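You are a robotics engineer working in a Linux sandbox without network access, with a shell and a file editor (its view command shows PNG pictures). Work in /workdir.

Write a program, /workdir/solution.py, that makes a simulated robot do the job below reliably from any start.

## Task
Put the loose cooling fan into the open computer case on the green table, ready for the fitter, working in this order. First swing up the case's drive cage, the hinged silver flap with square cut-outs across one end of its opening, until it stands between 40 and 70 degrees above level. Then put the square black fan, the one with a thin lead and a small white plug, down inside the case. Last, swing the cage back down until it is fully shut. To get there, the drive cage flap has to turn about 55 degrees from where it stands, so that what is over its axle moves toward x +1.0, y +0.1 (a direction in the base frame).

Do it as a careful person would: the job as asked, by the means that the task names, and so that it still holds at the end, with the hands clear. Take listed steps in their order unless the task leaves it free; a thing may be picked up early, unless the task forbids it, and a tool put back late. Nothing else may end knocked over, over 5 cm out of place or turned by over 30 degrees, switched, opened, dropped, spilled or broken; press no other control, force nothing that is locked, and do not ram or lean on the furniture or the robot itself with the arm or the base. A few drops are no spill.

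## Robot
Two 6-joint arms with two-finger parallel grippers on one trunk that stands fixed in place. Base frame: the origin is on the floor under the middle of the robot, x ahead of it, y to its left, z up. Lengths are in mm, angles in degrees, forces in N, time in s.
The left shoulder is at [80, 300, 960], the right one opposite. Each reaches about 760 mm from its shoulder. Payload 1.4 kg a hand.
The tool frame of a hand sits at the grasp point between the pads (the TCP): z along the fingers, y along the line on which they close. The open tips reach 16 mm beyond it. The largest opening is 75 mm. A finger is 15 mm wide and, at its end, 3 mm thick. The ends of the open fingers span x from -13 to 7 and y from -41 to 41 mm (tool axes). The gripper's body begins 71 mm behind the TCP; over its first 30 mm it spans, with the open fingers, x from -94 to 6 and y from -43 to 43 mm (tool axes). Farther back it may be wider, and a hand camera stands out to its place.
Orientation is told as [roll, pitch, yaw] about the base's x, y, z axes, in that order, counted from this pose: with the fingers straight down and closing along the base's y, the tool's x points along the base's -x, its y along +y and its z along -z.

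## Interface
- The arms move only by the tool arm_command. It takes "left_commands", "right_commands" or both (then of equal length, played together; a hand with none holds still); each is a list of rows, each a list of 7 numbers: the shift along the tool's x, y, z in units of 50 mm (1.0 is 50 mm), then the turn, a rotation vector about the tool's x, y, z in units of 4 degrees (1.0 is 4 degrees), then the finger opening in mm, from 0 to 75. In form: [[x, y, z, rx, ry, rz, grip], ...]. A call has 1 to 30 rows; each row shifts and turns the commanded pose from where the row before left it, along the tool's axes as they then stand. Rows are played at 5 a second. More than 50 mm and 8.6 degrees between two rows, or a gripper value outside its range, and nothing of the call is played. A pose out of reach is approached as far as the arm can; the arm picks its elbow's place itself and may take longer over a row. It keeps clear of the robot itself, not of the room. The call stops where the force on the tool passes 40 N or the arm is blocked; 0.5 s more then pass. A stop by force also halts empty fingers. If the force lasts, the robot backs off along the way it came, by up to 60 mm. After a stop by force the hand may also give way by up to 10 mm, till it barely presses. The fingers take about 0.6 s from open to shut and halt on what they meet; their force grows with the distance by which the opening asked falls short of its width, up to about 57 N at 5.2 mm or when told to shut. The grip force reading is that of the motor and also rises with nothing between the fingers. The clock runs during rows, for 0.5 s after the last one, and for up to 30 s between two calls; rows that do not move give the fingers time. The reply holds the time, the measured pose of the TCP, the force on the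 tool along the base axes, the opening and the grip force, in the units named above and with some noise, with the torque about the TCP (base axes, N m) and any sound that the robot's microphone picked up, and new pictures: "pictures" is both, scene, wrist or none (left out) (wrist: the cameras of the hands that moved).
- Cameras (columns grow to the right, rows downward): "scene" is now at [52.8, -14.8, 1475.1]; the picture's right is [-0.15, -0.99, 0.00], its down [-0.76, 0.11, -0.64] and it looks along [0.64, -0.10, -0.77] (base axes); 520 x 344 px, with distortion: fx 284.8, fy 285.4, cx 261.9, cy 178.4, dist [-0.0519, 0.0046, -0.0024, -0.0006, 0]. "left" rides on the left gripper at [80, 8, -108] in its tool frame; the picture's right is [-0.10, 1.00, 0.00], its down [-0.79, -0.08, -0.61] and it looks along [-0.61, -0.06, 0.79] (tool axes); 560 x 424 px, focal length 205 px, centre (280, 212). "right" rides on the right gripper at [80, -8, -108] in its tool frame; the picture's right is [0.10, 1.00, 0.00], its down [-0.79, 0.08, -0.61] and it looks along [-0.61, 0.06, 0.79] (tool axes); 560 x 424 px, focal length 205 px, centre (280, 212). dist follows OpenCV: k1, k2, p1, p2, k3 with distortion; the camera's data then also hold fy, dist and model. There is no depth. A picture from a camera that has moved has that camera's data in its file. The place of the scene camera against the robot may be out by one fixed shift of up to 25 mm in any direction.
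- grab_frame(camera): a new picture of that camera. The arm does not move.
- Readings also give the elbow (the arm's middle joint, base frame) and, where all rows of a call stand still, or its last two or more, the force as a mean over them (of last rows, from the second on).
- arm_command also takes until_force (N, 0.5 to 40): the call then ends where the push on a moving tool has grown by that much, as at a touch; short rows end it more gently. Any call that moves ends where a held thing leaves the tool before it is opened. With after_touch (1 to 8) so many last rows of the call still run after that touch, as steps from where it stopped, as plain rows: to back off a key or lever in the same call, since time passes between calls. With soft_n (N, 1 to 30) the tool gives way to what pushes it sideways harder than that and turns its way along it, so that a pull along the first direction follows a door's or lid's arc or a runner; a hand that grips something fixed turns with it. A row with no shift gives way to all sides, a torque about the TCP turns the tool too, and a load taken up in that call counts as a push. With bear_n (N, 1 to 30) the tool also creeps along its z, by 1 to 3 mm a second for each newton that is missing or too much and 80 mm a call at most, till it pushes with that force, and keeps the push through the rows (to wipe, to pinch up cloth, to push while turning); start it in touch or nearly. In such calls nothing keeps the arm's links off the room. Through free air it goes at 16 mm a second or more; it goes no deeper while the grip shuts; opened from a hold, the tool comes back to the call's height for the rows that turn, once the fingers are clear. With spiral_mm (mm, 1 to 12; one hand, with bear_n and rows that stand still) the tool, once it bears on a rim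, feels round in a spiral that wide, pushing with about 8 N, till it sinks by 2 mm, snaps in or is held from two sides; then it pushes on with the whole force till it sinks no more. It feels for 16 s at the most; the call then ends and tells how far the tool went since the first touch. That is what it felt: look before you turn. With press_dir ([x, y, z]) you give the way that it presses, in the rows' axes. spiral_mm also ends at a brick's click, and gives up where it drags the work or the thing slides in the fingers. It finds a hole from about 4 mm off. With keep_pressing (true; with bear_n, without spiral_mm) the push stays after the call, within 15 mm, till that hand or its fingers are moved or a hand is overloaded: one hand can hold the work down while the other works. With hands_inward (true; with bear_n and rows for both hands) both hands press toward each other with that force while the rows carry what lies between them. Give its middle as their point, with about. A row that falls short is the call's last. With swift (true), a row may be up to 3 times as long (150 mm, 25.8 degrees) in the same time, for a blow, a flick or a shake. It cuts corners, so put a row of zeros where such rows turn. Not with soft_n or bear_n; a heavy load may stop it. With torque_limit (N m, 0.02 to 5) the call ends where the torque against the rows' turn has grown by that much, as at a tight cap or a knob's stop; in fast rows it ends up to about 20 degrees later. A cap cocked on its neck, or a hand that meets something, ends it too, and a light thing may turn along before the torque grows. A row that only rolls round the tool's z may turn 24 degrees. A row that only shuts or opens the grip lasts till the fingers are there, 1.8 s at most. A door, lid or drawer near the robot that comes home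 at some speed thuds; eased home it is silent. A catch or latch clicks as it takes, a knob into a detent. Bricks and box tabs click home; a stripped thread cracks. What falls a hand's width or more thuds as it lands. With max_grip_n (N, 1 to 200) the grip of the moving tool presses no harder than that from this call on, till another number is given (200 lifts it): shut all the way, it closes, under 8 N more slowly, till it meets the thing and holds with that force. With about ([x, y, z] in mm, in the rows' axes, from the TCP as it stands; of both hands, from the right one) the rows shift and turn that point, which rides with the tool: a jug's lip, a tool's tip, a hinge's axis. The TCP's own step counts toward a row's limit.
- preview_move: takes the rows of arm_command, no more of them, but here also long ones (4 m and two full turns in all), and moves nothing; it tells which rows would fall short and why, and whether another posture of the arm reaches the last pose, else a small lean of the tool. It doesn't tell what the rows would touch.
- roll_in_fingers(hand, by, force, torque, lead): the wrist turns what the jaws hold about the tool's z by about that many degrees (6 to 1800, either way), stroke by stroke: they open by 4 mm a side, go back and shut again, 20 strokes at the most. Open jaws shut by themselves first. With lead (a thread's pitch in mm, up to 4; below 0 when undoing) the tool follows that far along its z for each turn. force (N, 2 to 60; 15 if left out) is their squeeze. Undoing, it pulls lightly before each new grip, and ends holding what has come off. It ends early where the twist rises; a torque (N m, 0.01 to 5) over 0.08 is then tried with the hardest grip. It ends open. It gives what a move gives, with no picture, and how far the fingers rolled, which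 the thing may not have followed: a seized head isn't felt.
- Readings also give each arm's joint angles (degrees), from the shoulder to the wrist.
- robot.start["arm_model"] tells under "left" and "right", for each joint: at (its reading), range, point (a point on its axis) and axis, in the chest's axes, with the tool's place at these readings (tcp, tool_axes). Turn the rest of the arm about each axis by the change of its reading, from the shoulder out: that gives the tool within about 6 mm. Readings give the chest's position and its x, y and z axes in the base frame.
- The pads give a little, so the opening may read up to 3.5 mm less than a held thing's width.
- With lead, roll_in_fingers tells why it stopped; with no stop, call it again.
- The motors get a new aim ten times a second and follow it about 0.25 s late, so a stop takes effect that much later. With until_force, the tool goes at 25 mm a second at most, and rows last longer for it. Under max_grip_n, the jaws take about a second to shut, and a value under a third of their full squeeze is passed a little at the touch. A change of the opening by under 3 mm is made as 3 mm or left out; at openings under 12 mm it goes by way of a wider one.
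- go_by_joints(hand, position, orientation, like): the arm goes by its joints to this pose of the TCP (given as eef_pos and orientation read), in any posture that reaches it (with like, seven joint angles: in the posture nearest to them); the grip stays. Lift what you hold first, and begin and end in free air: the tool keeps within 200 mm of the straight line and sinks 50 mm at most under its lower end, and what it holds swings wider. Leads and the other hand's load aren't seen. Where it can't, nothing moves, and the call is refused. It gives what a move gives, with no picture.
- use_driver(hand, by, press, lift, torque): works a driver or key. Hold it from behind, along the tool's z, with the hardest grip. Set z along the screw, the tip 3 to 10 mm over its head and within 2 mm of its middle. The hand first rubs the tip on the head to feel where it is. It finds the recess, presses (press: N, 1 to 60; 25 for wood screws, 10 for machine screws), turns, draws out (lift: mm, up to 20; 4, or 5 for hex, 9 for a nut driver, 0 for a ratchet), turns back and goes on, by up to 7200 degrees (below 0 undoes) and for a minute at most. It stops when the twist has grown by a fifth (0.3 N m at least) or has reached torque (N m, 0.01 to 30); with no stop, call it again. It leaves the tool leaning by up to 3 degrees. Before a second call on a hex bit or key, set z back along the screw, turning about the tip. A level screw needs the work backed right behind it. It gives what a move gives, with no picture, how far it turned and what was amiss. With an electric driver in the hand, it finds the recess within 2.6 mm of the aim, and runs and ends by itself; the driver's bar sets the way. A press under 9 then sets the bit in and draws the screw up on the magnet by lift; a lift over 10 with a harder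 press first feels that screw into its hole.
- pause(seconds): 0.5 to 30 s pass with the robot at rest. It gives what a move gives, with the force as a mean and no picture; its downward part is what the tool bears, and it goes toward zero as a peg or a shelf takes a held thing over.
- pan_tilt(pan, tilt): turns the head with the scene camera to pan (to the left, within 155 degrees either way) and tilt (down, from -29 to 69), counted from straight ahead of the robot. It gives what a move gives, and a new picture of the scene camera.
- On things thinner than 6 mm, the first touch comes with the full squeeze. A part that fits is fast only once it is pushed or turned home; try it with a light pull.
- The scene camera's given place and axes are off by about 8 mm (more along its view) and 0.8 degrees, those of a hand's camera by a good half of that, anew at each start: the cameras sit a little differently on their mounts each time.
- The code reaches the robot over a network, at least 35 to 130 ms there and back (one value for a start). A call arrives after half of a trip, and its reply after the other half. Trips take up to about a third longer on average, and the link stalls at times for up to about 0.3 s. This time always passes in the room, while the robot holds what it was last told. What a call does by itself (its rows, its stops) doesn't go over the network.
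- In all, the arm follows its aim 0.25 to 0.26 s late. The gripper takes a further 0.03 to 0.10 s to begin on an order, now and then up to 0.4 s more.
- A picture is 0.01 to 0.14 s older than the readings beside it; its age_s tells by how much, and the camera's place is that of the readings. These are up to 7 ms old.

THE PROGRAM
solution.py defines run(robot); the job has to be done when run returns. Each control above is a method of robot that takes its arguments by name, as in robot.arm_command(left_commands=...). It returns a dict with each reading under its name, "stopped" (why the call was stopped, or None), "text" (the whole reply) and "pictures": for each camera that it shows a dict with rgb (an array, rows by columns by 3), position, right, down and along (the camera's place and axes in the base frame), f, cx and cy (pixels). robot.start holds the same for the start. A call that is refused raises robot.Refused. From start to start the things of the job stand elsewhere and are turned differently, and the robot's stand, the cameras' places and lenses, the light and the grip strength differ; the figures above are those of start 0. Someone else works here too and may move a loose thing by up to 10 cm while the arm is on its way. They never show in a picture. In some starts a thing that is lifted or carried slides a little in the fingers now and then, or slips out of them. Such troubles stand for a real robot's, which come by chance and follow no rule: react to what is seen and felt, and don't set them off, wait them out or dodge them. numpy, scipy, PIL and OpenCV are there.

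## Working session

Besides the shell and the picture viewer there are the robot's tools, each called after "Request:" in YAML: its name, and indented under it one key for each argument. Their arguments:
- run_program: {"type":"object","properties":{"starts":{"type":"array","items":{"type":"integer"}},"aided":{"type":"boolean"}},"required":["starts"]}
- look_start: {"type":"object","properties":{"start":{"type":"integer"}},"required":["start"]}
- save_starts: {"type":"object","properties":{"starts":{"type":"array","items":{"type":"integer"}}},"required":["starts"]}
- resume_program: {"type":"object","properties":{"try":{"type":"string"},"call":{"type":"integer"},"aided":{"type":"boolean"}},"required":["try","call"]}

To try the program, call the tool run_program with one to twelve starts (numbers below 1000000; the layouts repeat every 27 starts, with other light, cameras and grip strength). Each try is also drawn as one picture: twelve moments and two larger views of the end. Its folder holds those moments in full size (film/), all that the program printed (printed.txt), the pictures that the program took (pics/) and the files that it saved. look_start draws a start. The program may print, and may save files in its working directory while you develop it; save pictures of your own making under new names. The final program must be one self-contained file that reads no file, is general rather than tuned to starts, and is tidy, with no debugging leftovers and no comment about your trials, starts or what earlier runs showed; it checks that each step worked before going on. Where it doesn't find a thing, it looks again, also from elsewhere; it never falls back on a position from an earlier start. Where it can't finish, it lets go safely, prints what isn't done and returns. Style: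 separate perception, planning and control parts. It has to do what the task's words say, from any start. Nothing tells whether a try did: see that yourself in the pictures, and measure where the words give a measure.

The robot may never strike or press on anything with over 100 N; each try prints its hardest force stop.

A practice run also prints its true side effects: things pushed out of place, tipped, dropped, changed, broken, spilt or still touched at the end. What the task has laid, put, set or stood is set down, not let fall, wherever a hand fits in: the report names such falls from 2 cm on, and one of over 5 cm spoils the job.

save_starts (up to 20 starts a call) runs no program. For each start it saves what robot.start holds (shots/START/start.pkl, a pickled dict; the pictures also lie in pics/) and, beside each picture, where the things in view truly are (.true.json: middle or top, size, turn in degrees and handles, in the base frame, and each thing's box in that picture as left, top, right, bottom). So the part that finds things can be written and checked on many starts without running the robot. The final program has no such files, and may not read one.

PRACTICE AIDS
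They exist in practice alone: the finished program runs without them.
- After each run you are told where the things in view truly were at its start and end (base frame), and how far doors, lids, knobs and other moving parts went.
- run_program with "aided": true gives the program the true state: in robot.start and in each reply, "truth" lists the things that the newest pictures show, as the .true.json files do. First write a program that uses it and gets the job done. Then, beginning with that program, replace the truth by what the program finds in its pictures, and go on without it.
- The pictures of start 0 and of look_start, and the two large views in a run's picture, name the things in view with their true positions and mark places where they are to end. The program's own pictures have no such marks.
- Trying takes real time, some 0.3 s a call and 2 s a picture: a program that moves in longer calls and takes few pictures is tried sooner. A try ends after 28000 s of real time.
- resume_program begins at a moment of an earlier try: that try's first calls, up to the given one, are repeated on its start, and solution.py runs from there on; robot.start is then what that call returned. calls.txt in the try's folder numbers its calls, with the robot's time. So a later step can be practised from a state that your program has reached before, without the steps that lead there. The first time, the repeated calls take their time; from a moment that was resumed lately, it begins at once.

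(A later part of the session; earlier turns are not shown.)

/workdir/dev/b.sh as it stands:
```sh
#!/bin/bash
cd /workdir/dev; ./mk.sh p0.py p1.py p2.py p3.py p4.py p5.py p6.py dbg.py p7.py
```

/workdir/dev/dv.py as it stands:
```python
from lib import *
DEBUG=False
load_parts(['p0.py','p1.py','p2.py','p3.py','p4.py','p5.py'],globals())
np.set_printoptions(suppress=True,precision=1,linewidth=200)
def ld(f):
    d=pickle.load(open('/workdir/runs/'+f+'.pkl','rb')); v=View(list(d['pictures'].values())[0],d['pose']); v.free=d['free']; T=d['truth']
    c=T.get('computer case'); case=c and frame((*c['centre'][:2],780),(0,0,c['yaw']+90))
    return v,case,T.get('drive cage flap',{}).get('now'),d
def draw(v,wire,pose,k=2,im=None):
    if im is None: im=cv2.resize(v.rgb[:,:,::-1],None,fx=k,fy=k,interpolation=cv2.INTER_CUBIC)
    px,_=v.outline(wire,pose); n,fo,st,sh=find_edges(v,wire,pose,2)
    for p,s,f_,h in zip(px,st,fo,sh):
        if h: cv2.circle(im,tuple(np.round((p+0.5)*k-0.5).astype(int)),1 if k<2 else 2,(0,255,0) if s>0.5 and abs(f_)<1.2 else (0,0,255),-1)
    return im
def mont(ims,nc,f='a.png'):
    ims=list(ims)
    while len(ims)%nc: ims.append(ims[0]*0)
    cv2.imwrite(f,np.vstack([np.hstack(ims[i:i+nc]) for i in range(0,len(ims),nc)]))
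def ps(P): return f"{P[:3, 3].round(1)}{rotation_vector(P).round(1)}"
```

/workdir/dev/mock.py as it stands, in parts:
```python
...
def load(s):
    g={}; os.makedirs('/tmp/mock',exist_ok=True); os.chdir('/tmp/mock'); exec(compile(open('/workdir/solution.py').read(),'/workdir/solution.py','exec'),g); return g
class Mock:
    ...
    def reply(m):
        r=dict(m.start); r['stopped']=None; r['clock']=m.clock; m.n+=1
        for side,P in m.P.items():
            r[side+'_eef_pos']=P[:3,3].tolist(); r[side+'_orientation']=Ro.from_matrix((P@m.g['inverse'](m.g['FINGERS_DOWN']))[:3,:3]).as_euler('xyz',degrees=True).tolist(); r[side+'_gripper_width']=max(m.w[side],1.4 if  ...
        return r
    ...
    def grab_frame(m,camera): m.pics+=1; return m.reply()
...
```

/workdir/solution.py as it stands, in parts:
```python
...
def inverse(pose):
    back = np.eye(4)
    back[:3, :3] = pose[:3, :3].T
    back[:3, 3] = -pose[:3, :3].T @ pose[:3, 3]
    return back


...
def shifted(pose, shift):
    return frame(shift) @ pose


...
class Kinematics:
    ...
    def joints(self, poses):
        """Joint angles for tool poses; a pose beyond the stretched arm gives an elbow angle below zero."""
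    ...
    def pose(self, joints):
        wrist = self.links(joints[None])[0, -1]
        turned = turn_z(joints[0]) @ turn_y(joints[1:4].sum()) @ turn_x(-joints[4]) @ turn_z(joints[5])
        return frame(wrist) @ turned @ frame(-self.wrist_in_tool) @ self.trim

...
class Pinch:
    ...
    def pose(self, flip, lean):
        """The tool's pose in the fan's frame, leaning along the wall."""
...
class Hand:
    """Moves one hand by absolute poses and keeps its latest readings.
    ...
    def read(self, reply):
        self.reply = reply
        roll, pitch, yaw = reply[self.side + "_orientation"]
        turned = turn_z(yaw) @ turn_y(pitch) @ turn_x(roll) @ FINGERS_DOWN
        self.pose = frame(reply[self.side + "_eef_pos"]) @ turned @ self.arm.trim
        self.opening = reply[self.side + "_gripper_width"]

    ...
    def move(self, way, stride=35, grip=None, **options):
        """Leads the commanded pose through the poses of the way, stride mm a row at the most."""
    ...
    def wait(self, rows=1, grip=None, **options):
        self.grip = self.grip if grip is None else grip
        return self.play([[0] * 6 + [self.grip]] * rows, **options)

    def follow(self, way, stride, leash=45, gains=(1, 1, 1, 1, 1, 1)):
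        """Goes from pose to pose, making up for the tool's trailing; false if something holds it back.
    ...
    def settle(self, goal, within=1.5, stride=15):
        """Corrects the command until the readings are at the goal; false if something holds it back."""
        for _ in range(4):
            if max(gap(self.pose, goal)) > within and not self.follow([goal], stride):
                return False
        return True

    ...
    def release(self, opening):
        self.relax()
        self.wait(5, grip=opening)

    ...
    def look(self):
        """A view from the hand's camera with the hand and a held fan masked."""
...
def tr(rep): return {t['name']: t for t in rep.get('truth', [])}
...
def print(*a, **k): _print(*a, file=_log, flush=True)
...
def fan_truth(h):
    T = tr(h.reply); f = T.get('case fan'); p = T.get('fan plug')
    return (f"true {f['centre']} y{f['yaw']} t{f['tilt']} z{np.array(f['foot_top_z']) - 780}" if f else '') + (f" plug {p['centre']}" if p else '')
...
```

View /workdir/runs/047_start103/film.png

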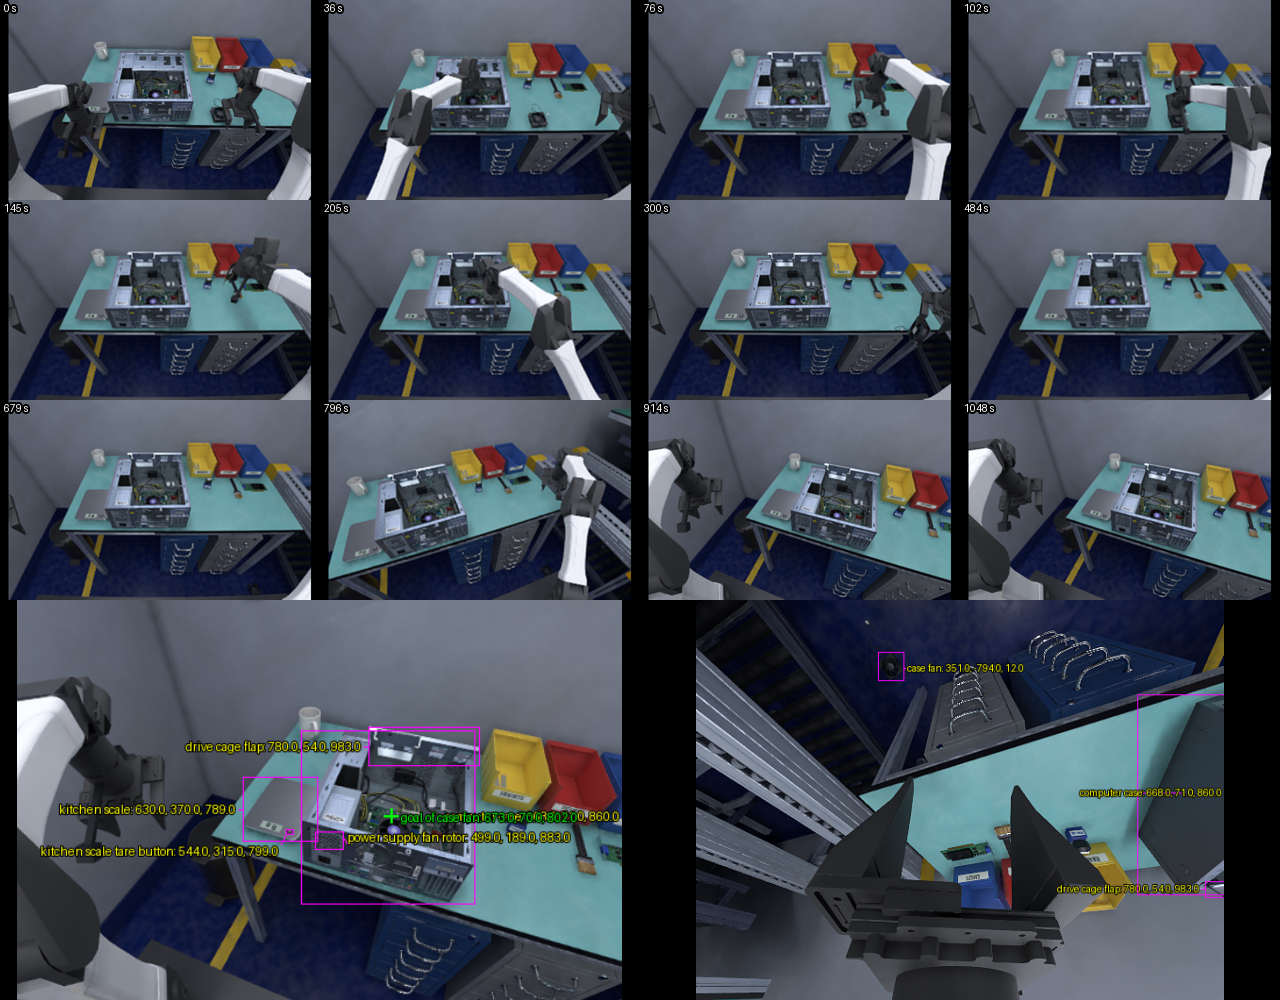

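```bash
cd /workdir/dev; grep -n "" ../runs/047_start103/log.txt | sed -n '20,130p' | grep -v drive | cut -c1-170; cat e27.py
```

```text
28:  case fit 4 0.87 189
29:     trim [ 1.   3.1 -1.3] [669.8  67.9 784.9][-0.  -0.   1.5]
30:flap 55.0 0.83 true None
31:holds 39 (0, 26, 0):14 (0, 32, 0):14 (0, 20, 0):14
32:scene 5 0.71 [657.8  64.5 788. ][0.6 0.6 1.5]
33:   spot [ 528 -286] 0.93
34:   spot [ 556 -650] 0.48
35:   spot [ 536 -766] 0.44
36:   spot [ 540 -286] 0.9
37:   spot [ 444 -186] 0.51
38:   spot [ 468 -286] 0.36
39:  fan fit 6 0.82 216 [ 531.5 -284.3  779.6][-1.5 -0.8 95.8]
40:     black 0.99
41:   
42:     label 0.04
43:     lead 0 []
44:     lead 90 [0.   0.01]
45:     lead 180 [-0.02 -0.02]
46:     lead 270 [-0.04 -0.03]
47:standing 18 90 180 25 roll 90 0 foot 270 0.0 [ 80. -20. -24.] [-21.  63.  80. -53.  64.  90.] [79.]
48:  fan fit 7 0.91 216 [ 531.2 -283.4  782.8][   2.5   -0.9 -174.4] [ 0.1 -0.9  3.2][ 0.2  0.2 -0.3] 
49:  fan fit 8 0.9 205 [ 530.5 -283.5  781.9][   2.3   -0.8 -174.4] [ 0.8  0.  -0.9][-0.1 -0.2 -0. ] 
50:pinched 1.2 [-6.8  2.1  0.6] [-15.7   1.5 -20.2]
51:   roll 109.3 [ 1.2 -0.   6.5] 1.2 
52:   sunk 112.2 18 [0.3 0.3 5.4] [ 0.5 -1.9 -5.5] 1.2 
53:  fan fit 9 0.75 217 [ 616.7 -295.2  823.8][ -26.  -115.4  117.4] [-1.   4.2  3.3][0.6 0.6 2. ] 
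54:hold (0, 26, 0) [14. 14. 16. 16. 20. 21.]
55:clasped 23.8 [-3.2  1.3 -0.2][ 0.2 -0.5 -0. ]
56:way up 2095
57:   carry 137.4 [ -68. -373.   50.] err [ -3.  -0. -11.] lag 9 w 23.8 
58:   carry 139.3 [ -63. -373.  107.] err [2. 0. 7.] lag 3 w 23.8 
59:   carry 140.7 [ -65. -373.  130.] err [ -0.  -0. -10.] lag 12 w 23.8 
60:   carry 142.2 [ -67. -374.  180.] err [-2. -1. -1.] lag 13 w 23.8 
61:   carry 143.6 [ -66. -374.  220.] err [-2. -1. -1.] lag 14 w 23.8 
62:   carry 145.0 [ -67. -373.  259.] err [-2. -1. -2.] lag 15 w 23.8 
63:   carry 146.6 [ -64. -372.  300.] err [-0.  1.  0.] lag 15 w 23.5 
64:   carry 148.0 [ -66. -372.  349.] err [-2.  0.  9.] lag 7 w 23.5 
65:   carry 149.4 [ -64. -373.  381.] err [ 0. -0.  1.] lag 6 w 23.5 
66:   carry 150.8 [ -63. -373.  420.] err [ 1. -0.  0.] lag 5 w 23.5 
67:way in 26
68:   carry 154.6 [ -40. -222.  415.] err [ 3. -1. -5.] lag 10 w 23.5 
69:   carry 157.8 [-71. -67. 421.] err [-3. -4.  1.] lag 10 w 23.5 
70:  case fit 11 0.0 0
71:way in 420 26 fan [-71. -67. 421.] t70 to [-114. -107.   63.]
72:   carry 163.1 [-64. -60. 390.] err [  4.   3. -10.] lag 18 w 23.5 
73:   carry 164.1 [-68. -63. 380.] err [-0.  0.  0.] lag 18 w 23.5 
74:   carry 165.3 [-67. -63. 361.] err [ 0. -0.  1.] lag 18 w 23.5 
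75:  case fit 12 0.92 80
76:     trim [ 0.5  1.3 -0.3] [667.2  72.1 791.2][-0.  -0.   1.5]
77:way in 360 27 fan [-65. -68. 354.] t70 to [-116. -106.   63.]
78:   carry 169.6 [-71. -63. 352.] err [-1. -2. 11.] lag 8 w 23.5 
79:   carry 171.0 [-70. -59. 311.] err [ 1.  3. -9.] lag 16 w 23.5 
80:   carry 172.2 [-72. -75. 300.] err [-1.  2.  0.] lag 16 w 23.5 
81:  case fit 13 0.87 117
82:     trim [ 0.6  1.7 -0.1] [669.   72.6 789.8][-0.  -0.   1.5]
83:way in 300 26 fan [-74. -76. 302.] t71 to [-117. -106.   63.]
84:   carry 176.4 [-70. -77. 293.] err [ 1.  0. 12.] lag 4 w 23.5 
85:   carry 178.0 [-71. -92. 248.] err [  2.   1. -12.] lag 15 w 23.5 
86:   carry 179.0 [-71. -93. 240.] err [ 1. -1. -1.] lag 16 w 23.5 
87:  case fit 14 0.86 177
88:     trim [0.6 1.8 0.1] [670.4  74.4 789.4][-0.  -0.   1.5]
89:way in 240 23 fan [-73. -95. 240.] t75 to [-117. -105.   62.]
90:   carry 182.8 [-72. -93. 256.] err [-1. -2. 15.] lag 4 w 23.5 
91:   carry 184.6 [-72. -92. 233.] err [-0. -1.  3.] lag 5 w 23.5 
92:   carry 185.8 [-72. -91. 215.] err [-1.  0. -5.] lag 6 w 23.5 
93:   carry 186.9 [-71. -91. 211.] err [0. 1. 1.] lag 4 w 23.5 
94:   carry 188.1 [-70. -91. 195.] err [ 2.  1. -6.] lag 8 w 23.5 
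95:   carry 189.2 [-72. -91. 197.] err [-1.  0.  6.] lag 3 w 23.5 
96:   carry 190.6 [-71. -92. 182.] err [ 0. -0.  1.] lag 3 w 23.5 
97:   carry 191.8 [-72. -91. 170.] err [-0.  1. -1.] lag 3 w 23.5 
98:   carry 192.8 [-72. -91. 161.] err [-0.  1.  0.] lag 3 w 23.5 
99:   carry 194.0 [-78. -96. 153.] err [1. 2. 2.] lag 2 w 23.5 
100:   carry 195.4 [ -87. -107.  134.] err [ 0. -1. -7.] lag 6 w 23.5 
101:   carry 196.2 [ -86. -107.  139.] err [ 0. -2.  8.] lag 3 w 23.5 
102:   carry 197.5 [ -87. -107.  121.] err [ 0. -0. -1.] lag 2 w 23.5 
103:   carry 198.7 [ -95. -108.  112.] err [-0. -2.  0.] lag 4 w 23.5 
104:   carry 199.9 [-100. -105.  103.] err [1. 0. 1.] lag 4 w 23.5 
105:   carry 201.1 [-105. -107.   86.] err [-2. -1. -6.] lag 6 w 23.5 
106:   carry 202.0 [-104. -105.   74.] err [-2.  0. -8.] lag 13 w 23.5 
107:   carry 202.8 [-106. -104.   87.] err [ 3.  1. 14.] lag 4 w 23.5 
108:   carry 204.6 [-116. -104.   64.] err [0. 1. 2.] lag 5 w 23.5 
109:   carry 205.8 [-113. -102.   59.] err [3. 3. 9.] lag 15 w 23.5 
110:   carry 207.4 [-112. -102.   58.] err [ 4.  3. 20.] lag 35 w 23.5 HELD
111:down 0 -5 fan [-111. -102.   58.] t90
112:out 
113:  TEXT 228.8 heard: thud
114:  case fit 17 0.83 194
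115:     trim [ 1.   3.  -1.3] [670.1  67.9 784.1][ 0.  -0.   1.5]
116:flap 54.5 0.77 true None
117:change 0.15
118:scene 18 0.71 [657.8  65.  786.9][0.8 0.7 1.6]
119:   spot [ 488 -618] 0.51
120:   spot [ 540 -770] 0.43
121:   spot [ 552 -650] 0.43
122:   spot [ 540 -594] 0.72
123:   spot [ 644 -646] 0.62
124:   spot [ 432 -566] 0.41
125:  fan fit 19 0.33 240 [ 545.3 -598.9  775.6][ 1.6 -1.5 86.1]
126:  fan fit 19 0.54 159 [ 654.4 -644.3  776.4][ 1.8 -0.5 62.8]
127:  fan fit 19 0.2 192 [ 464.3 -594.7  800.6][-0.4 -1.5 85.6]
128:  fan fit 19 0.33 240 [ 512.5 -595.7  755. ][-4.2 -1.6 90.7]
129:   spot [ 528 -586] 0.69
130:   spot [ 596 -630] 0.63
from dv import *
import sys
ims=[]
for a in sys.argv[1:]:
    v,case,fl,d=ld(a); im=cv2.resize(v.rgb[:,:,::-1].copy(),(560,424)); im=(255*(im/255.)**0.7).astype(np.uint8)
    cv2.putText(im,a,(5,20),0,0.6,(0,255,255),2); ims.append(im)
mont(ims,3)
```

```bash
cd /workdir/dev; python3 e27.py 047_start103/v09 047_start103/v10 047_start103/v12 047_start103/v14 047_start103/v15 047_start103/v16 047_start103/v17 047_start103/v18 047_start103/v19; ls ../runs/047_start103 | head -80 | tr '\n' ' '
```

```text
calls.txt film film.png joints.txt log.txt pics printed.txt solution.py v01.pkl v02.pkl v03.pkl v04.pkl v05.pkl v06.pkl v07.pkl v08.pkl v09.pkl v10.pkl v11.pkl v12.pkl v13.pkl v14.pkl v15.pkl v16.pkl v17.pkl v18.pkl v19.pkl v20.pkl v21.pkl v22.pkl v23.pkl v24.pkl v25.pkl v26.pkl v27.pkl v28.pkl v29.pkl v30.pkl v31.pkl v32.pkl v33.pkl v34.pkl v35.pkl v36.pkl v37.pkl v38.pkl v39.pkl v40.pkl v41.pkl v42.pkl v43.pkl v44.pkl v45.pkl v46.pkl v47.pkl v48.pkl v49.pkl v50.pkl v51.pkl v52.pkl v53.pkl v54.pkl v55.pkl v56.pkl v57.pkl v58.pkl v59.pkl v60.pkl v61.pkl v62.pkl v63.pkl 
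```

View /workdir/dev/a.png

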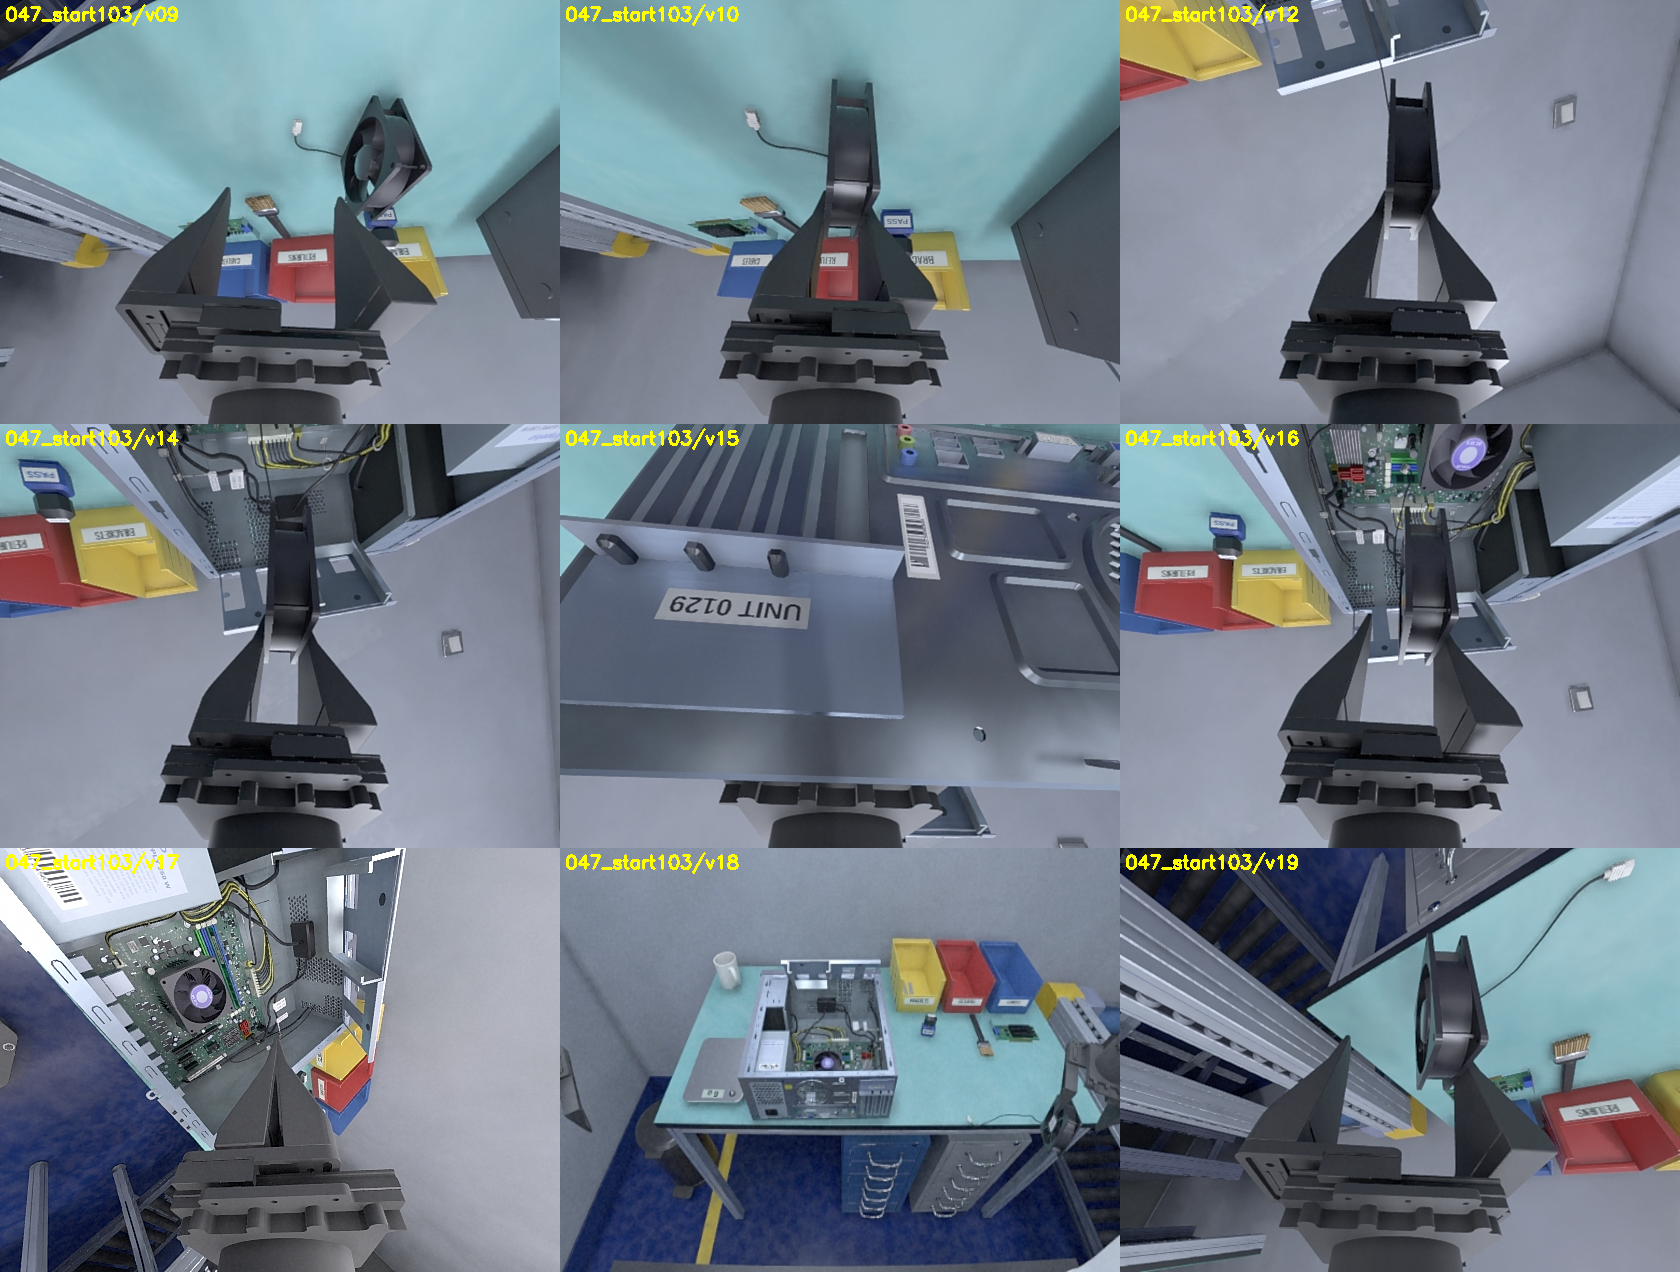

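```bash
cd /workdir/dev; cat > e49.py <<'EOF'
from dv import *
import sys
ims=[]
for a in sys.argv[1:]:
    v,case,fl,d=ld(a); im=v.rgb[60:300,200:420,::-1].copy(); im=cv2.resize(im,None,fx=2.6,fy=2.6,interpolation=cv2.INTER_CUBIC); im=(255*(im/255.)**0.5).astype(np.uint8)
    cv2.putText(im,a,(5,20),0,0.6,(0,255,255),2); ims.append(im)
mont(ims,3)
EOF
python3 e49.py 047_start103/v10 047_start103/v14 047_start103/v16 047_start103/v19 047_start103/v20 047_start103/v21; grep -n "" ../runs/047_start103/calls.txt | sed -n '118,135p' | cut -c1-200; awk '$1==1 && $2>200 && $2<232' ../runs/047_start103/joints.txt | cut -d' ' -f1-4,17-20
```

```text
118:118 202.0 s arm_command
119:119 202.8 s arm_command
120:120 204.6 s arm_command
121:121 205.8 s arm_command
122:122 207.4 s arm_command
123:123 208.2 s arm_command
124:124 209.4 s arm_command
125:125 211.4 s arm_command
126:126 213.0 s arm_command
127:127 214.1 s arm_command
128:128 215.5 s arm_command
129:129 216.5 s arm_command
130:130 217.6 s arm_command
131:131 218.3 s arm_command
132:132 219.3 s arm_command
133:133 220.3 s arm_command
134:134 221.5 s arm_command
135:135 223.4 s arm_command
1 201.1 0 23.5 -2.4 -0.2 -0.4
1 202.0 0 23.5 14.9 7.2 1.1
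1 202.8 0 23.5 1.8 -0.8 -0.5
1 204.6 0 23.5 -6.7 -5.2 -1.9
1 205.8 0 23.5 5.8 4.5 4.1
1 207.4 0 23.5 6.1 3.0 9.8
1 208.2 0 23.5 5.9 3.9 10.0
1 209.4 0 23.5 -0.9 -1.3 -1.2
1 211.4 0 62.4 -5.7 -4.2 -1.6
1 213.0 0 62.4 -8.5 -3.8 -3.5
1 214.1 0 45.6 11.4 6.8 1.4
1 215.5 0 45.6 -6.7 -3.5 -4.9
1 216.5 0 45.6 1.0 1.0 -1.4
1 217.6 0 45.6 12.5 7.6 2.0
1 218.3 0 45.6 12.4 8.5 2.6
1 219.3 0 45.6 3.4 1.9 -0.7
1 220.3 0 45.6 -0.8 -0.9 -3.1
1 221.5 0 45.6 11.8 6.9 2.7
1 223.4 0 45.6 -0.6 -0.4 -2.8
1 224.2 0 45.6 0.4 -0.7 -3.5
1 228.8 0 74.9 7.6 -3.6 2.2
```

View /workdir/dev/a.png

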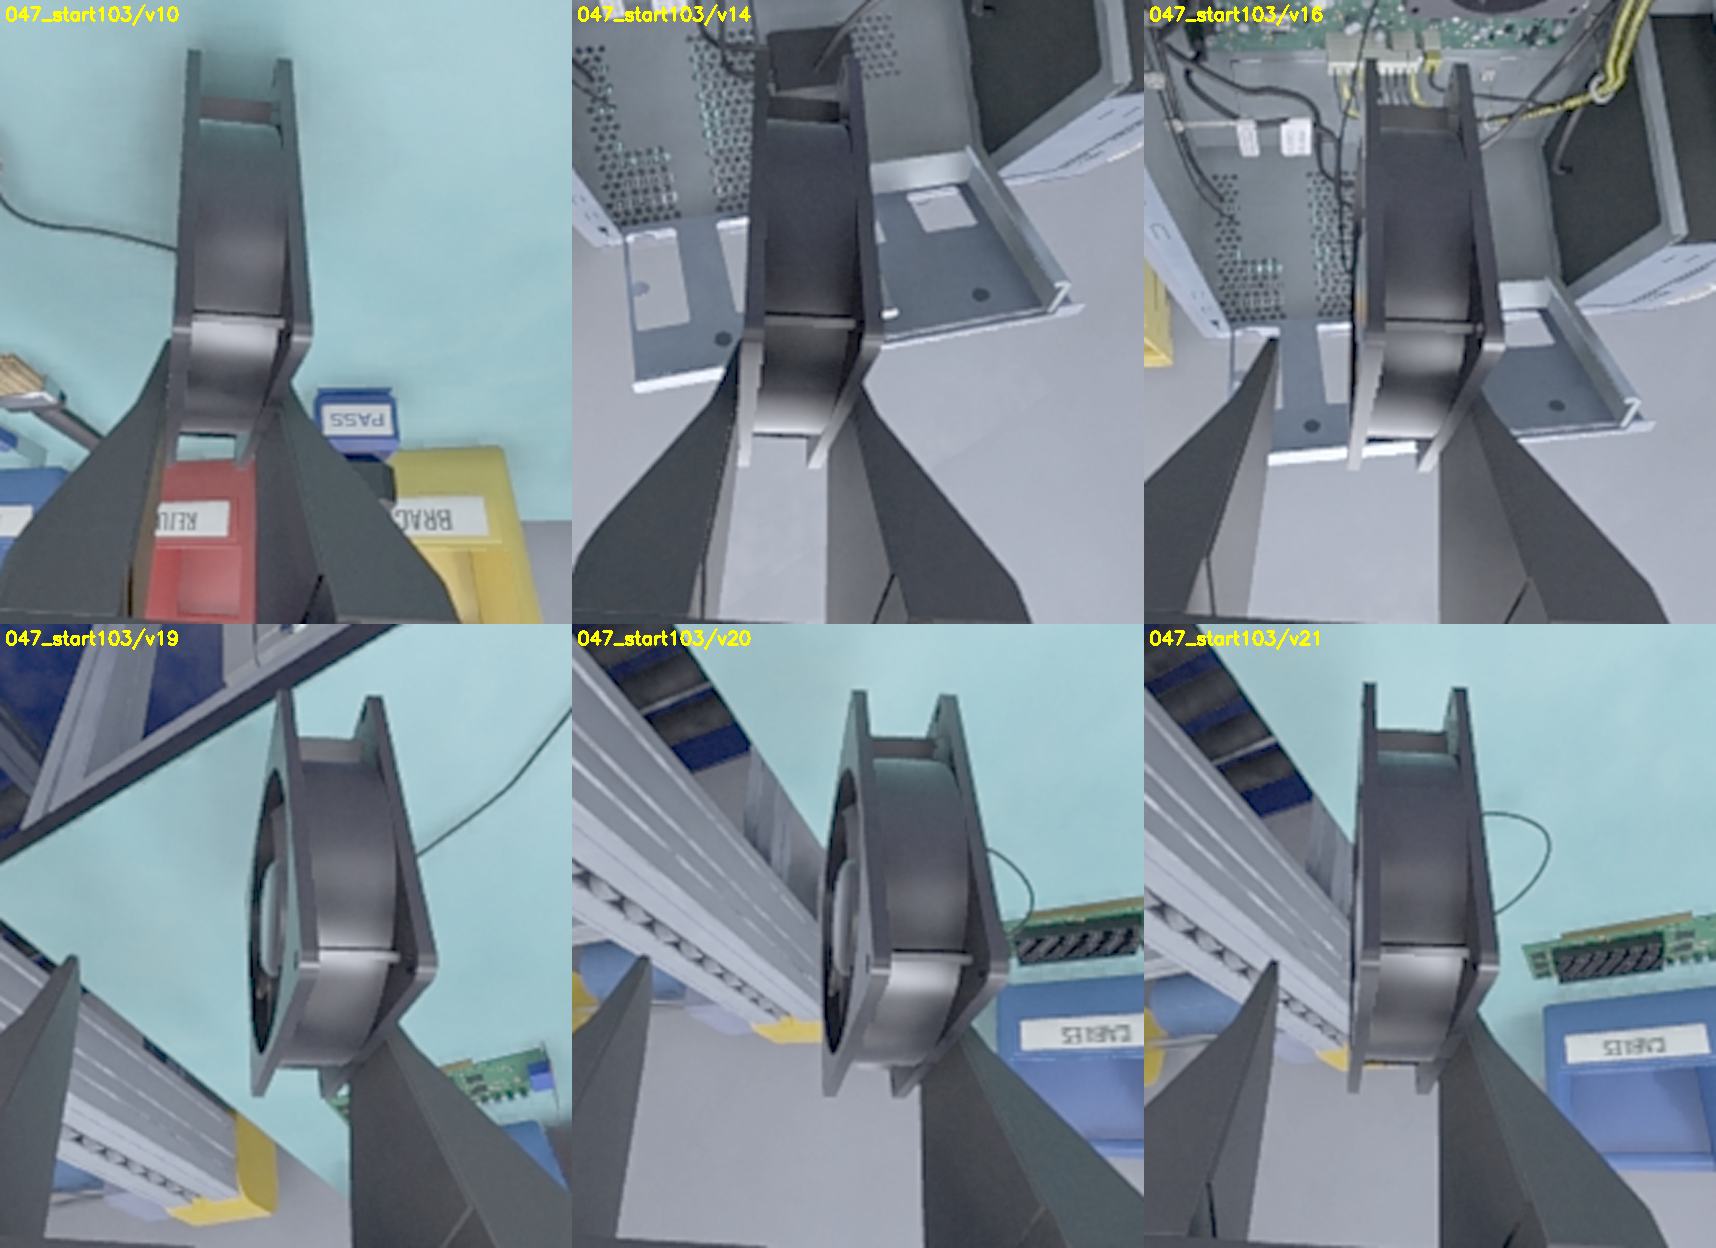

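```bash
cd /workdir/dev; sed -n '60,82p' ../runs/047_start103/calls.txt; awk '$1==1 && $2>120 && $2<140' ../runs/047_start103/joints.txt | cut -d' ' -f1-4,17-20; cat y3.py | head -60; cat y0.py
```

```text
60 112.2 s arm_command
61 113.0 s arm_command
62 114.8 s arm_command
63 115.8 s arm_command
64 116.8 s arm_command
65 118.2 s arm_command
66 122.8 s arm_command
67 123.6 s arm_command
68 127.0 s arm_command
69 128.7 s arm_command
70 129.9 s arm_command
71 131.1 s arm_command
72 132.1 s arm_command
73 133.5 s arm_command
74 135.2 s arm_command
75 136.0 s arm_command
76 137.4 s arm_command
77 139.3 s arm_command
78 140.7 s arm_command
79 142.2 s arm_command
80 143.6 s arm_command
81 145.0 s arm_command
82 146.6 s arm_command
1 122.8 0 74.9 -5.9 -1.4 -2.3
1 123.6 0 74.9 1.4 0.0 -0.2
1 127.0 0 74.9 -0.5 -0.2 -2.3
1 128.7 0 74.9 -10.2 0.3 -2.8
1 129.9 0 74.9 -4.3 -0.7 1.6
1 131.1 0 74.9 -4.7 0.2 0.2
1 132.1 0 74.9 -10.5 -0.3 0.0
1 133.5 0 45.1 -6.5 0.1 -0.3
1 135.2 0 23.8 -0.9 0.2 1.4
1 136.0 0 23.8 -1.2 0.4 0.3
1 137.4 0 23.8 -2.2 0.0 -2.6
1 139.3 0 23.8 -15.1 -1.2 -4.2
def run(robot):
    S = dict(robot.start); S0 = pickle.load(open(f'/workdir/shots/19/start.pkl', 'rb'))
    for k in ('arm_model', 'pictures', 'chest position', 'chest axes'): S[k] = S0[k]
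    class R: start = S; arm_command = robot.arm_command; go_by_joints = robot.go_by_joints; Refused = robot.Refused
    h = Hand(R, 'right'); h.grip = 45
    J = np.loadtxt('/workdir/runs/040_start19/joints.txt'); J = J[(J[:, 0] == 1) & (J[:, 1] > 220.3) & (J[:, 1] < 231)]
    h.aim = h.arm.pose(J[0, 4:10])
    h.wait(4, grip=62, pictures='both'); print(h.opening, fan_truth(h)); p = h.pose
    for z in (10, 20, 30, 40):
        h.follow([shifted(p, (0, 0, z))], 10); h.wait(pictures='both'); print(z, carry(h.pose, (0, 0, 16)).round(), h.opening, fan_truth(h))
    h.grip = 45
    for row in J[7:]:
        h.move([h.arm.pose(row[4:10])], 10, pictures='both'); T = tr(h.reply)
        print(row[1], h.reply['clock'], carry(h.pose, (0, 0, 16)).round(), (h.arm.joints(h.pose[None])[0] - row[10:16]).round(1), fan_truth(h), T.get('fan lead', {}).get('top_z'))


def resumed(robot, layout=24):
    r = robot.grab_frame(camera='right'); S0 = pickle.load(open(f'/workdir/shots/{layout}/start.pkl', 'rb'))
    S = dict(robot.pause(seconds=0.5)); S['arm_model'] = S0['arm_model']; S['pictures'] = r['pictures']
    S['chest position'], S['chest axes'] = S0['chest position'], S0['chest axes']
    class R: start = S; arm_command = robot.arm_command; go_by_joints = robot.go_by_joints; Refused = robot.Refused
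    return Hand(R, 'right')
def rep(h, tag):
    h.look(); T = tr(h.reply); print(tag, h.reply['clock'], 'w', h.opening, 'tip', carry(h.pose, (0, 0, 16)).round(1), fan_truth(h), 'rot', T.get('fan rotor', {}).get('now'), T.get('fan rotor', {}).get('axis'))
```

```bash
cd /workdir/dev; cat > z0.py <<'EOF'


def resumed(robot, run, t, side='right'):
    r = robot.grab_frame(camera=side); S0 = pickle.load(open(f'/workdir/shots/0/start.pkl', 'rb'))
    S = dict(robot.start); S['arm_model'] = S0['arm_model']; S['pictures'] = r['pictures']
    S['chest position'], S['chest axes'] = S0['chest position'], S0['chest axes']
    class R: start = S0; arm_command = robot.arm_command; go_by_joints = robot.go_by_joints; Refused = robot.Refused
    h = Hand(R, side); h.read(S)
    J = np.loadtxt(f'/workdir/runs/{run}/joints.txt'); row = J[(J[:, 0] == (side == 'right')) & (np.abs(J[:, 1] - t) < 0.06)][0]
    h.aim = h.pose @ inverse(h.arm.pose(row[10:16])) @ h.arm.pose(row[4:10]); h.grip = round(h.opening)
    return h
def fan_now(h):
    h.wait(pictures='wrist'); f = tr(h.reply).get('case fan')
    return f
EOF
cat > z1.py <<'EOF'
def run(robot):
    h = resumed(robot, '047_start103', 133.5); P = h.pose; f0 = fan_now(h); print(f0)
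    for k in range(3):
        h.wait(5, grip=0); w = h.opening; g = h.reply['right_grip_force']
        if k: h.follow([shifted(P, (0, 0, 20))], 8); h.wait(5); h.follow([shifted(P, (0, 0, z)) for z in (10, 3, -1)], 5)
        w2 = h.opening
        h.release(62); h.follow([shifted(P, (0, 0, z)) for z in (10, 15)], 8); h.look(); print(k, w, w2, g, fan_truth(h))
        h.follow([P], 8); h.settle(P, 1); h.wait(3, grip=45)
EOF
./b.sh; cat z0.py z1.py >> ../solution.py
```

```text
(no output)
```

Request:
resume_program:
  try: "047_start103"
  call: 73
  aided: true

```text
start 103: the program ran to its end; ended at 184 s after 48 calls; force stops 0; side effects: none; picture: runs/048_start103/film.png
truly, at the start (base frame, mm): drive cage flap middle [759.0, 53.0, 932.0], turned to -0.0 degrees (shut 0.0, open 95.0); case fan middle [526.0, -285.0, 792.0], turned 95.0 degrees; computer case middle [668.0, 71.0, 860.0], turned -89.0 degrees; fan rotor middle [526.0, -285.0, 794.0], turned to -0.0 degrees (shut 0.0, open 360.0); fan plug middle [570.0, -354.0, 783.0], turned 180.0 degrees; power supply fan rotor middle [499.0, 189.0, 883.0], turned to 0.0 degrees (shut 0.0, open 360.0); fan lead middle [605.0, -306.0, 782.0]; kitchen scale tare button middle [544.0, 315.0, 799.0], slid to -0.0 (shut 0.0, open 2.0); card slot cover middle [497.0, -42.0, 841.0], turned -89.0 degrees; kitchen scale middle [630.0, 370.0, 789.0], turned -90.0 degrees; processor fan rotor middle [597.0, 49.0, 844.0], turned to -0.0 degrees (shut 0.0, open 360.0); pass stamp middle [780.0, -280.0, 815.0], turned -100.0 degrees; dust brush middle [777.0, -460.0, 786.0], turned -180.0 degrees; top blue drawer cabinet drawer middle [628.0, -140.0, 537.0], slid to 0.0 (shut 0.0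, open 315.0); low-profile memory module middle [670.0, 51.0, 805.0], turned -89.0 degrees
truly, at the end (base frame, mm): drive cage flap middle [780.0, 54.0, 984.0], turned to 55.2 degrees (shut 0.0, open 95.0); case fan middle [609.0, -307.0, 821.0], turned 157.0 degrees; computer case middle [668.0, 71.0, 860.0], turned -89.0 degrees; fan lead middle [652.0, -335.0, 790.0]; fan plug middle [582.0, -370.0, 783.0], turned -106.0 degrees; pass stamp middle [780.0, -280.0, 815.0], turned -100.0 degrees; dust brush middle [777.0, -460.0, 786.0], turned -180.0 degrees; card slot cover middle [497.0, -42.0, 841.0], turned -89.0 degrees; graphics card middle [792.0, -592.0, 787.0], turned -180.0 degrees; processor fan rotor middle [597.0, 49.0, 844.0], turned to 0.0 degrees (shut 0.0, open 360.0); top blue drawer cabinet drawer middle [628.0, -140.0, 537.0], slid to 0.0 (shut 0.0, open 315.0); top grey drawer cabinet drawer middle [628.0, -480.0, 537.0], slid to 0.0 (shut 0.0, open 315.0); low-profile memory module middle [670.0, 51.0, 805.0], turned -89.0 degrees; spare slot cover middle [986.0, -259.0, 791.0], turned 177.0 degrees; spare slot cover middle [990.0, -236.0, 791.0], turned -176.0 degrees; parts bin middle [990.0, -260.0, 842.0], turned -90.0 degrees
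truly, parts that move: drive cage flap turns from 0 (shut) to 95 (open) degrees: -0 at the start, -0 to 55.2 on the way, 55.2 at the end; fan rotor turns from 0 (shut) to 360 (open) degrees: -0 at the start, -15.4 to 500.5 on the way, 500.5 at the end; power supply fan rotor turns from 0 (shut) to 360 (open) degrees: 0 at the start, 0 to 0 on the way, 0 at the end; kitchen scale tare button slides from 0 (shut) to 2 (open) mm: -0 at the start, -0 to -0 on the way, -0 at the end; processor fan rotor turns from 0 (shut) to 360 (open) degrees: -0 at the start, -0 to -0 on the way, 0 at the end; top blue drawer cabinet drawer slides from 0 (shut) to 315 (open) mm: 0 at the start, 0 to 0 on the way, 0 at the end; top grey drawer cabinet drawer slides from 0 (shut) to 315 (open) mm: 0 at the start, 0 to 0 on the way, 0 at the end; second blue drawer cabinet drawer slides from 0 (shut) to 315 (open) mm: 0 at the start, 0 to 0 on the way, 0 at the end
```

```bash
cd /workdir/runs; cat 048*/log.txt | cut -c1-400
```

```text
{'name': 'case fan', 'centre': [609.0, -306.0, 821.0], 'size': [80.0, 80.0, 25.0], 'yaw': 156.0, 'tilt': 90, 'foot_top_z': [780.0, 862.0]}
0 23.8 23.8 55.5 true [610.0, -307.0, 821.0] y156.0 t90 z[ 0. 82.] plug [581.0, -371.0, 782.0]
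1 24.2 24.2 55.6 true [608.0, -306.0, 821.0] y156.0 t90 z[ 0. 82.] plug [581.0, -371.0, 783.0]
2 24.0 24.0 56.3 true [609.0, -307.0, 821.0] y157.0 t90 z[ 0. 82.] plug [582.0, -370.0, 783.0]
```

```bash
cd /workdir/dev; cat > z1.py <<'EOF'
def run(robot):
    h = resumed(robot, '047_start103', 145.0); print(h.opening); h.grip = 0
    J = np.loadtxt('/workdir/runs/047_start103/joints.txt'); J = J[(J[:, 0] == 1) & (J[:, 1] > 135) & (J[:, 1] < 151)]
    h.look(); print(h.opening, fan_truth(h))
    for row in J[J[:, 1] > 146]:
        h.move([h.arm.pose(row[4:10])], 10); h.look(); print(row[1], h.opening, fan_truth(h))
    for row in J[::-1]:
        h.follow([h.arm.pose(row[10:16])], 15)
    P = h.pose; h.look(); print('down', h.opening, fan_truth(h))
    h.release(62); h.follow([shifted(P, (0, 0, z)) for z in (10, 15)], 8); h.look(); print('released', fan_truth(h))
EOF
./b.sh; cat z0.py z1.py >> ../solution.py
```

```text
(no output)
```

Request:
resume_program:
  try: "047_start103"
  call: 81
  aided: true

```text
start 103: the program ran to its end; ended at 175 s after 28 calls; force stops 0; side effects: case fan is still touched; picture: runs/049_start103/film.png
truly, at the start (base frame, mm): drive cage flap middle [759.0, 53.0, 932.0], turned to -0.0 degrees (shut 0.0, open 95.0); case fan middle [526.0, -285.0, 792.0], turned 95.0 degrees; computer case middle [668.0, 71.0, 860.0], turned -89.0 degrees; fan rotor middle [526.0, -285.0, 794.0], turned to -0.0 degrees (shut 0.0, open 360.0); fan plug middle [570.0, -354.0, 783.0], turned 180.0 degrees; power supply fan rotor middle [499.0, 189.0, 883.0], turned to 0.0 degrees (shut 0.0, open 360.0); fan lead middle [605.0, -306.0, 782.0]; kitchen scale tare button middle [544.0, 315.0, 799.0], slid to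 -0.0 (shut 0.0, open 2.0); card slot cover middle [497.0, -42.0, 841.0], turned -89.0 degrees; kitchen scale middle [630.0, 370.0, 789.0], turned -90.0 degrees; processor fan rotor middle [597.0, 49.0, 844.0], turned to -0.0 degrees (shut 0.0, open 360.0); pass stamp middle [780.0, -280.0, 815.0], turned -100.0 degrees; dust brush middle [777.0, -460.0, 786.0], turned -180.0 degrees; top blue drawer cabinet drawer middle [628.0, -140.0, 537.0], slid to 0.0 (shut 0.0, open 315.0); low-profile memory module middle [670.0, 51.0, 805.0], turned -89.0 degrees
truly, at the end (base frame, mm): drive cage flap middle [780.0, 54.0, 984.0], turned to 55.2 degrees (shut 0.0, open 95.0); case fan middle [613.0, -290.0, 833.0], turned 43.0 degrees; computer case middle [668.0, 71.0, 860.0], turned -89.0 degrees; fan rotor middle [612.0, -291.0, 833.0], turned to 499.0 degrees (shut 0.0, open 360.0); fan lead middle [685.0, -325.0, 797.0]; pass stamp middle [780.0, -280.0, 815.0], turned -100.0 degrees; dust brush middle [777.0, -460.0, 786.0], turned -180.0 degrees; card slot cover middle [497.0, -42.0, 841.0], turned -89.0 degrees; graphics card middle [792.0, -592.0, 787.0], turned -180.0 degrees; processor fan rotor middle [597.0, 49.0, 844.0], turned to 0.0 degrees (shut 0.0, open 360.0); low-profile memory module middle [670.0, 51.0, 805.0], turned -89.0 degrees; top blue drawer cabinet drawer middle [628.0, -140.0, 537.0], slid to 0.0 (shut 0.0, open 315.0); top grey drawer cabinet drawer middle [628.0, -480.0, 537.0], slid to 0.0 (shut 0.0, open 315.0); spare slot cover middle [986.0, -259.0, 791.0], turned 177.0 degrees; spare slot cover middle [990.0, -236.0, 791.0], turned -176.0 degrees; power supply fan rotor middle [499.0, 189.0, 883.0], turned to 0.0 degrees (shut 0.0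, open 360.0)
truly, parts that move: drive cage flap turns from 0 (shut) to 95 (open) degrees: -0 at the start, -0 to 55.2 on the way, 55.2 at the end; fan rotor turns from 0 (shut) to 360 (open) degrees: -0 at the start, -0 to 499 on the way, 499 at the end; power supply fan rotor turns from 0 (shut) to 360 (open) degrees: 0 at the start, 0 to 0 on the way, 0 at the end; kitchen scale tare button slides from 0 (shut) to 2 (open) mm: -0 at the start, -0 to -0 on the way, -0 at the end; processor fan rotor turns from 0 (shut) to 360 (open) degrees: -0 at the start, -0 to -0 on the way, 0 at the end; top blue drawer cabinet drawer slides from 0 (shut) to 315 (open) mm: 0 at the start, 0 to 0 on the way, 0 at the end; top grey drawer cabinet drawer slides from 0 (shut) to 315 (open) mm: 0 at the start, 0 to 0 on the way, 0 at the end
```

```bash
cd /workdir/dev; cat ../runs/049*/log.txt | cut -c1-400; python3 e49.py 047_start103/v10 049_start103/v01 049_start103/v02 049_start103/v05 049_start103/v06 049_start103/v07
```

```text
23.8
23.5 true [612.0, -308.0, 1031.0] y176.0 t102 z[194. 309.]
146.6 23.5 true [614.0, -307.0, 1074.0] y175.0 t102 z[237. 352.]
148.0 23.5 true [612.0, -307.0, 1121.0] y175.0 t103 z[284. 399.]
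149.4 23.5 true [615.0, -307.0, 1155.0] y175.0 t102 z[317. 432.]
150.8 23.5 true [615.0, -308.0, 1196.0] y175.0 t102 z[359. 474.]
down 23.5 true [607.0, -308.0, 821.0] y75.0 t87 z[ 0. 82.]
released true [613.0, -290.0, 833.0] y43.0 t87 z[11. 95.]
```

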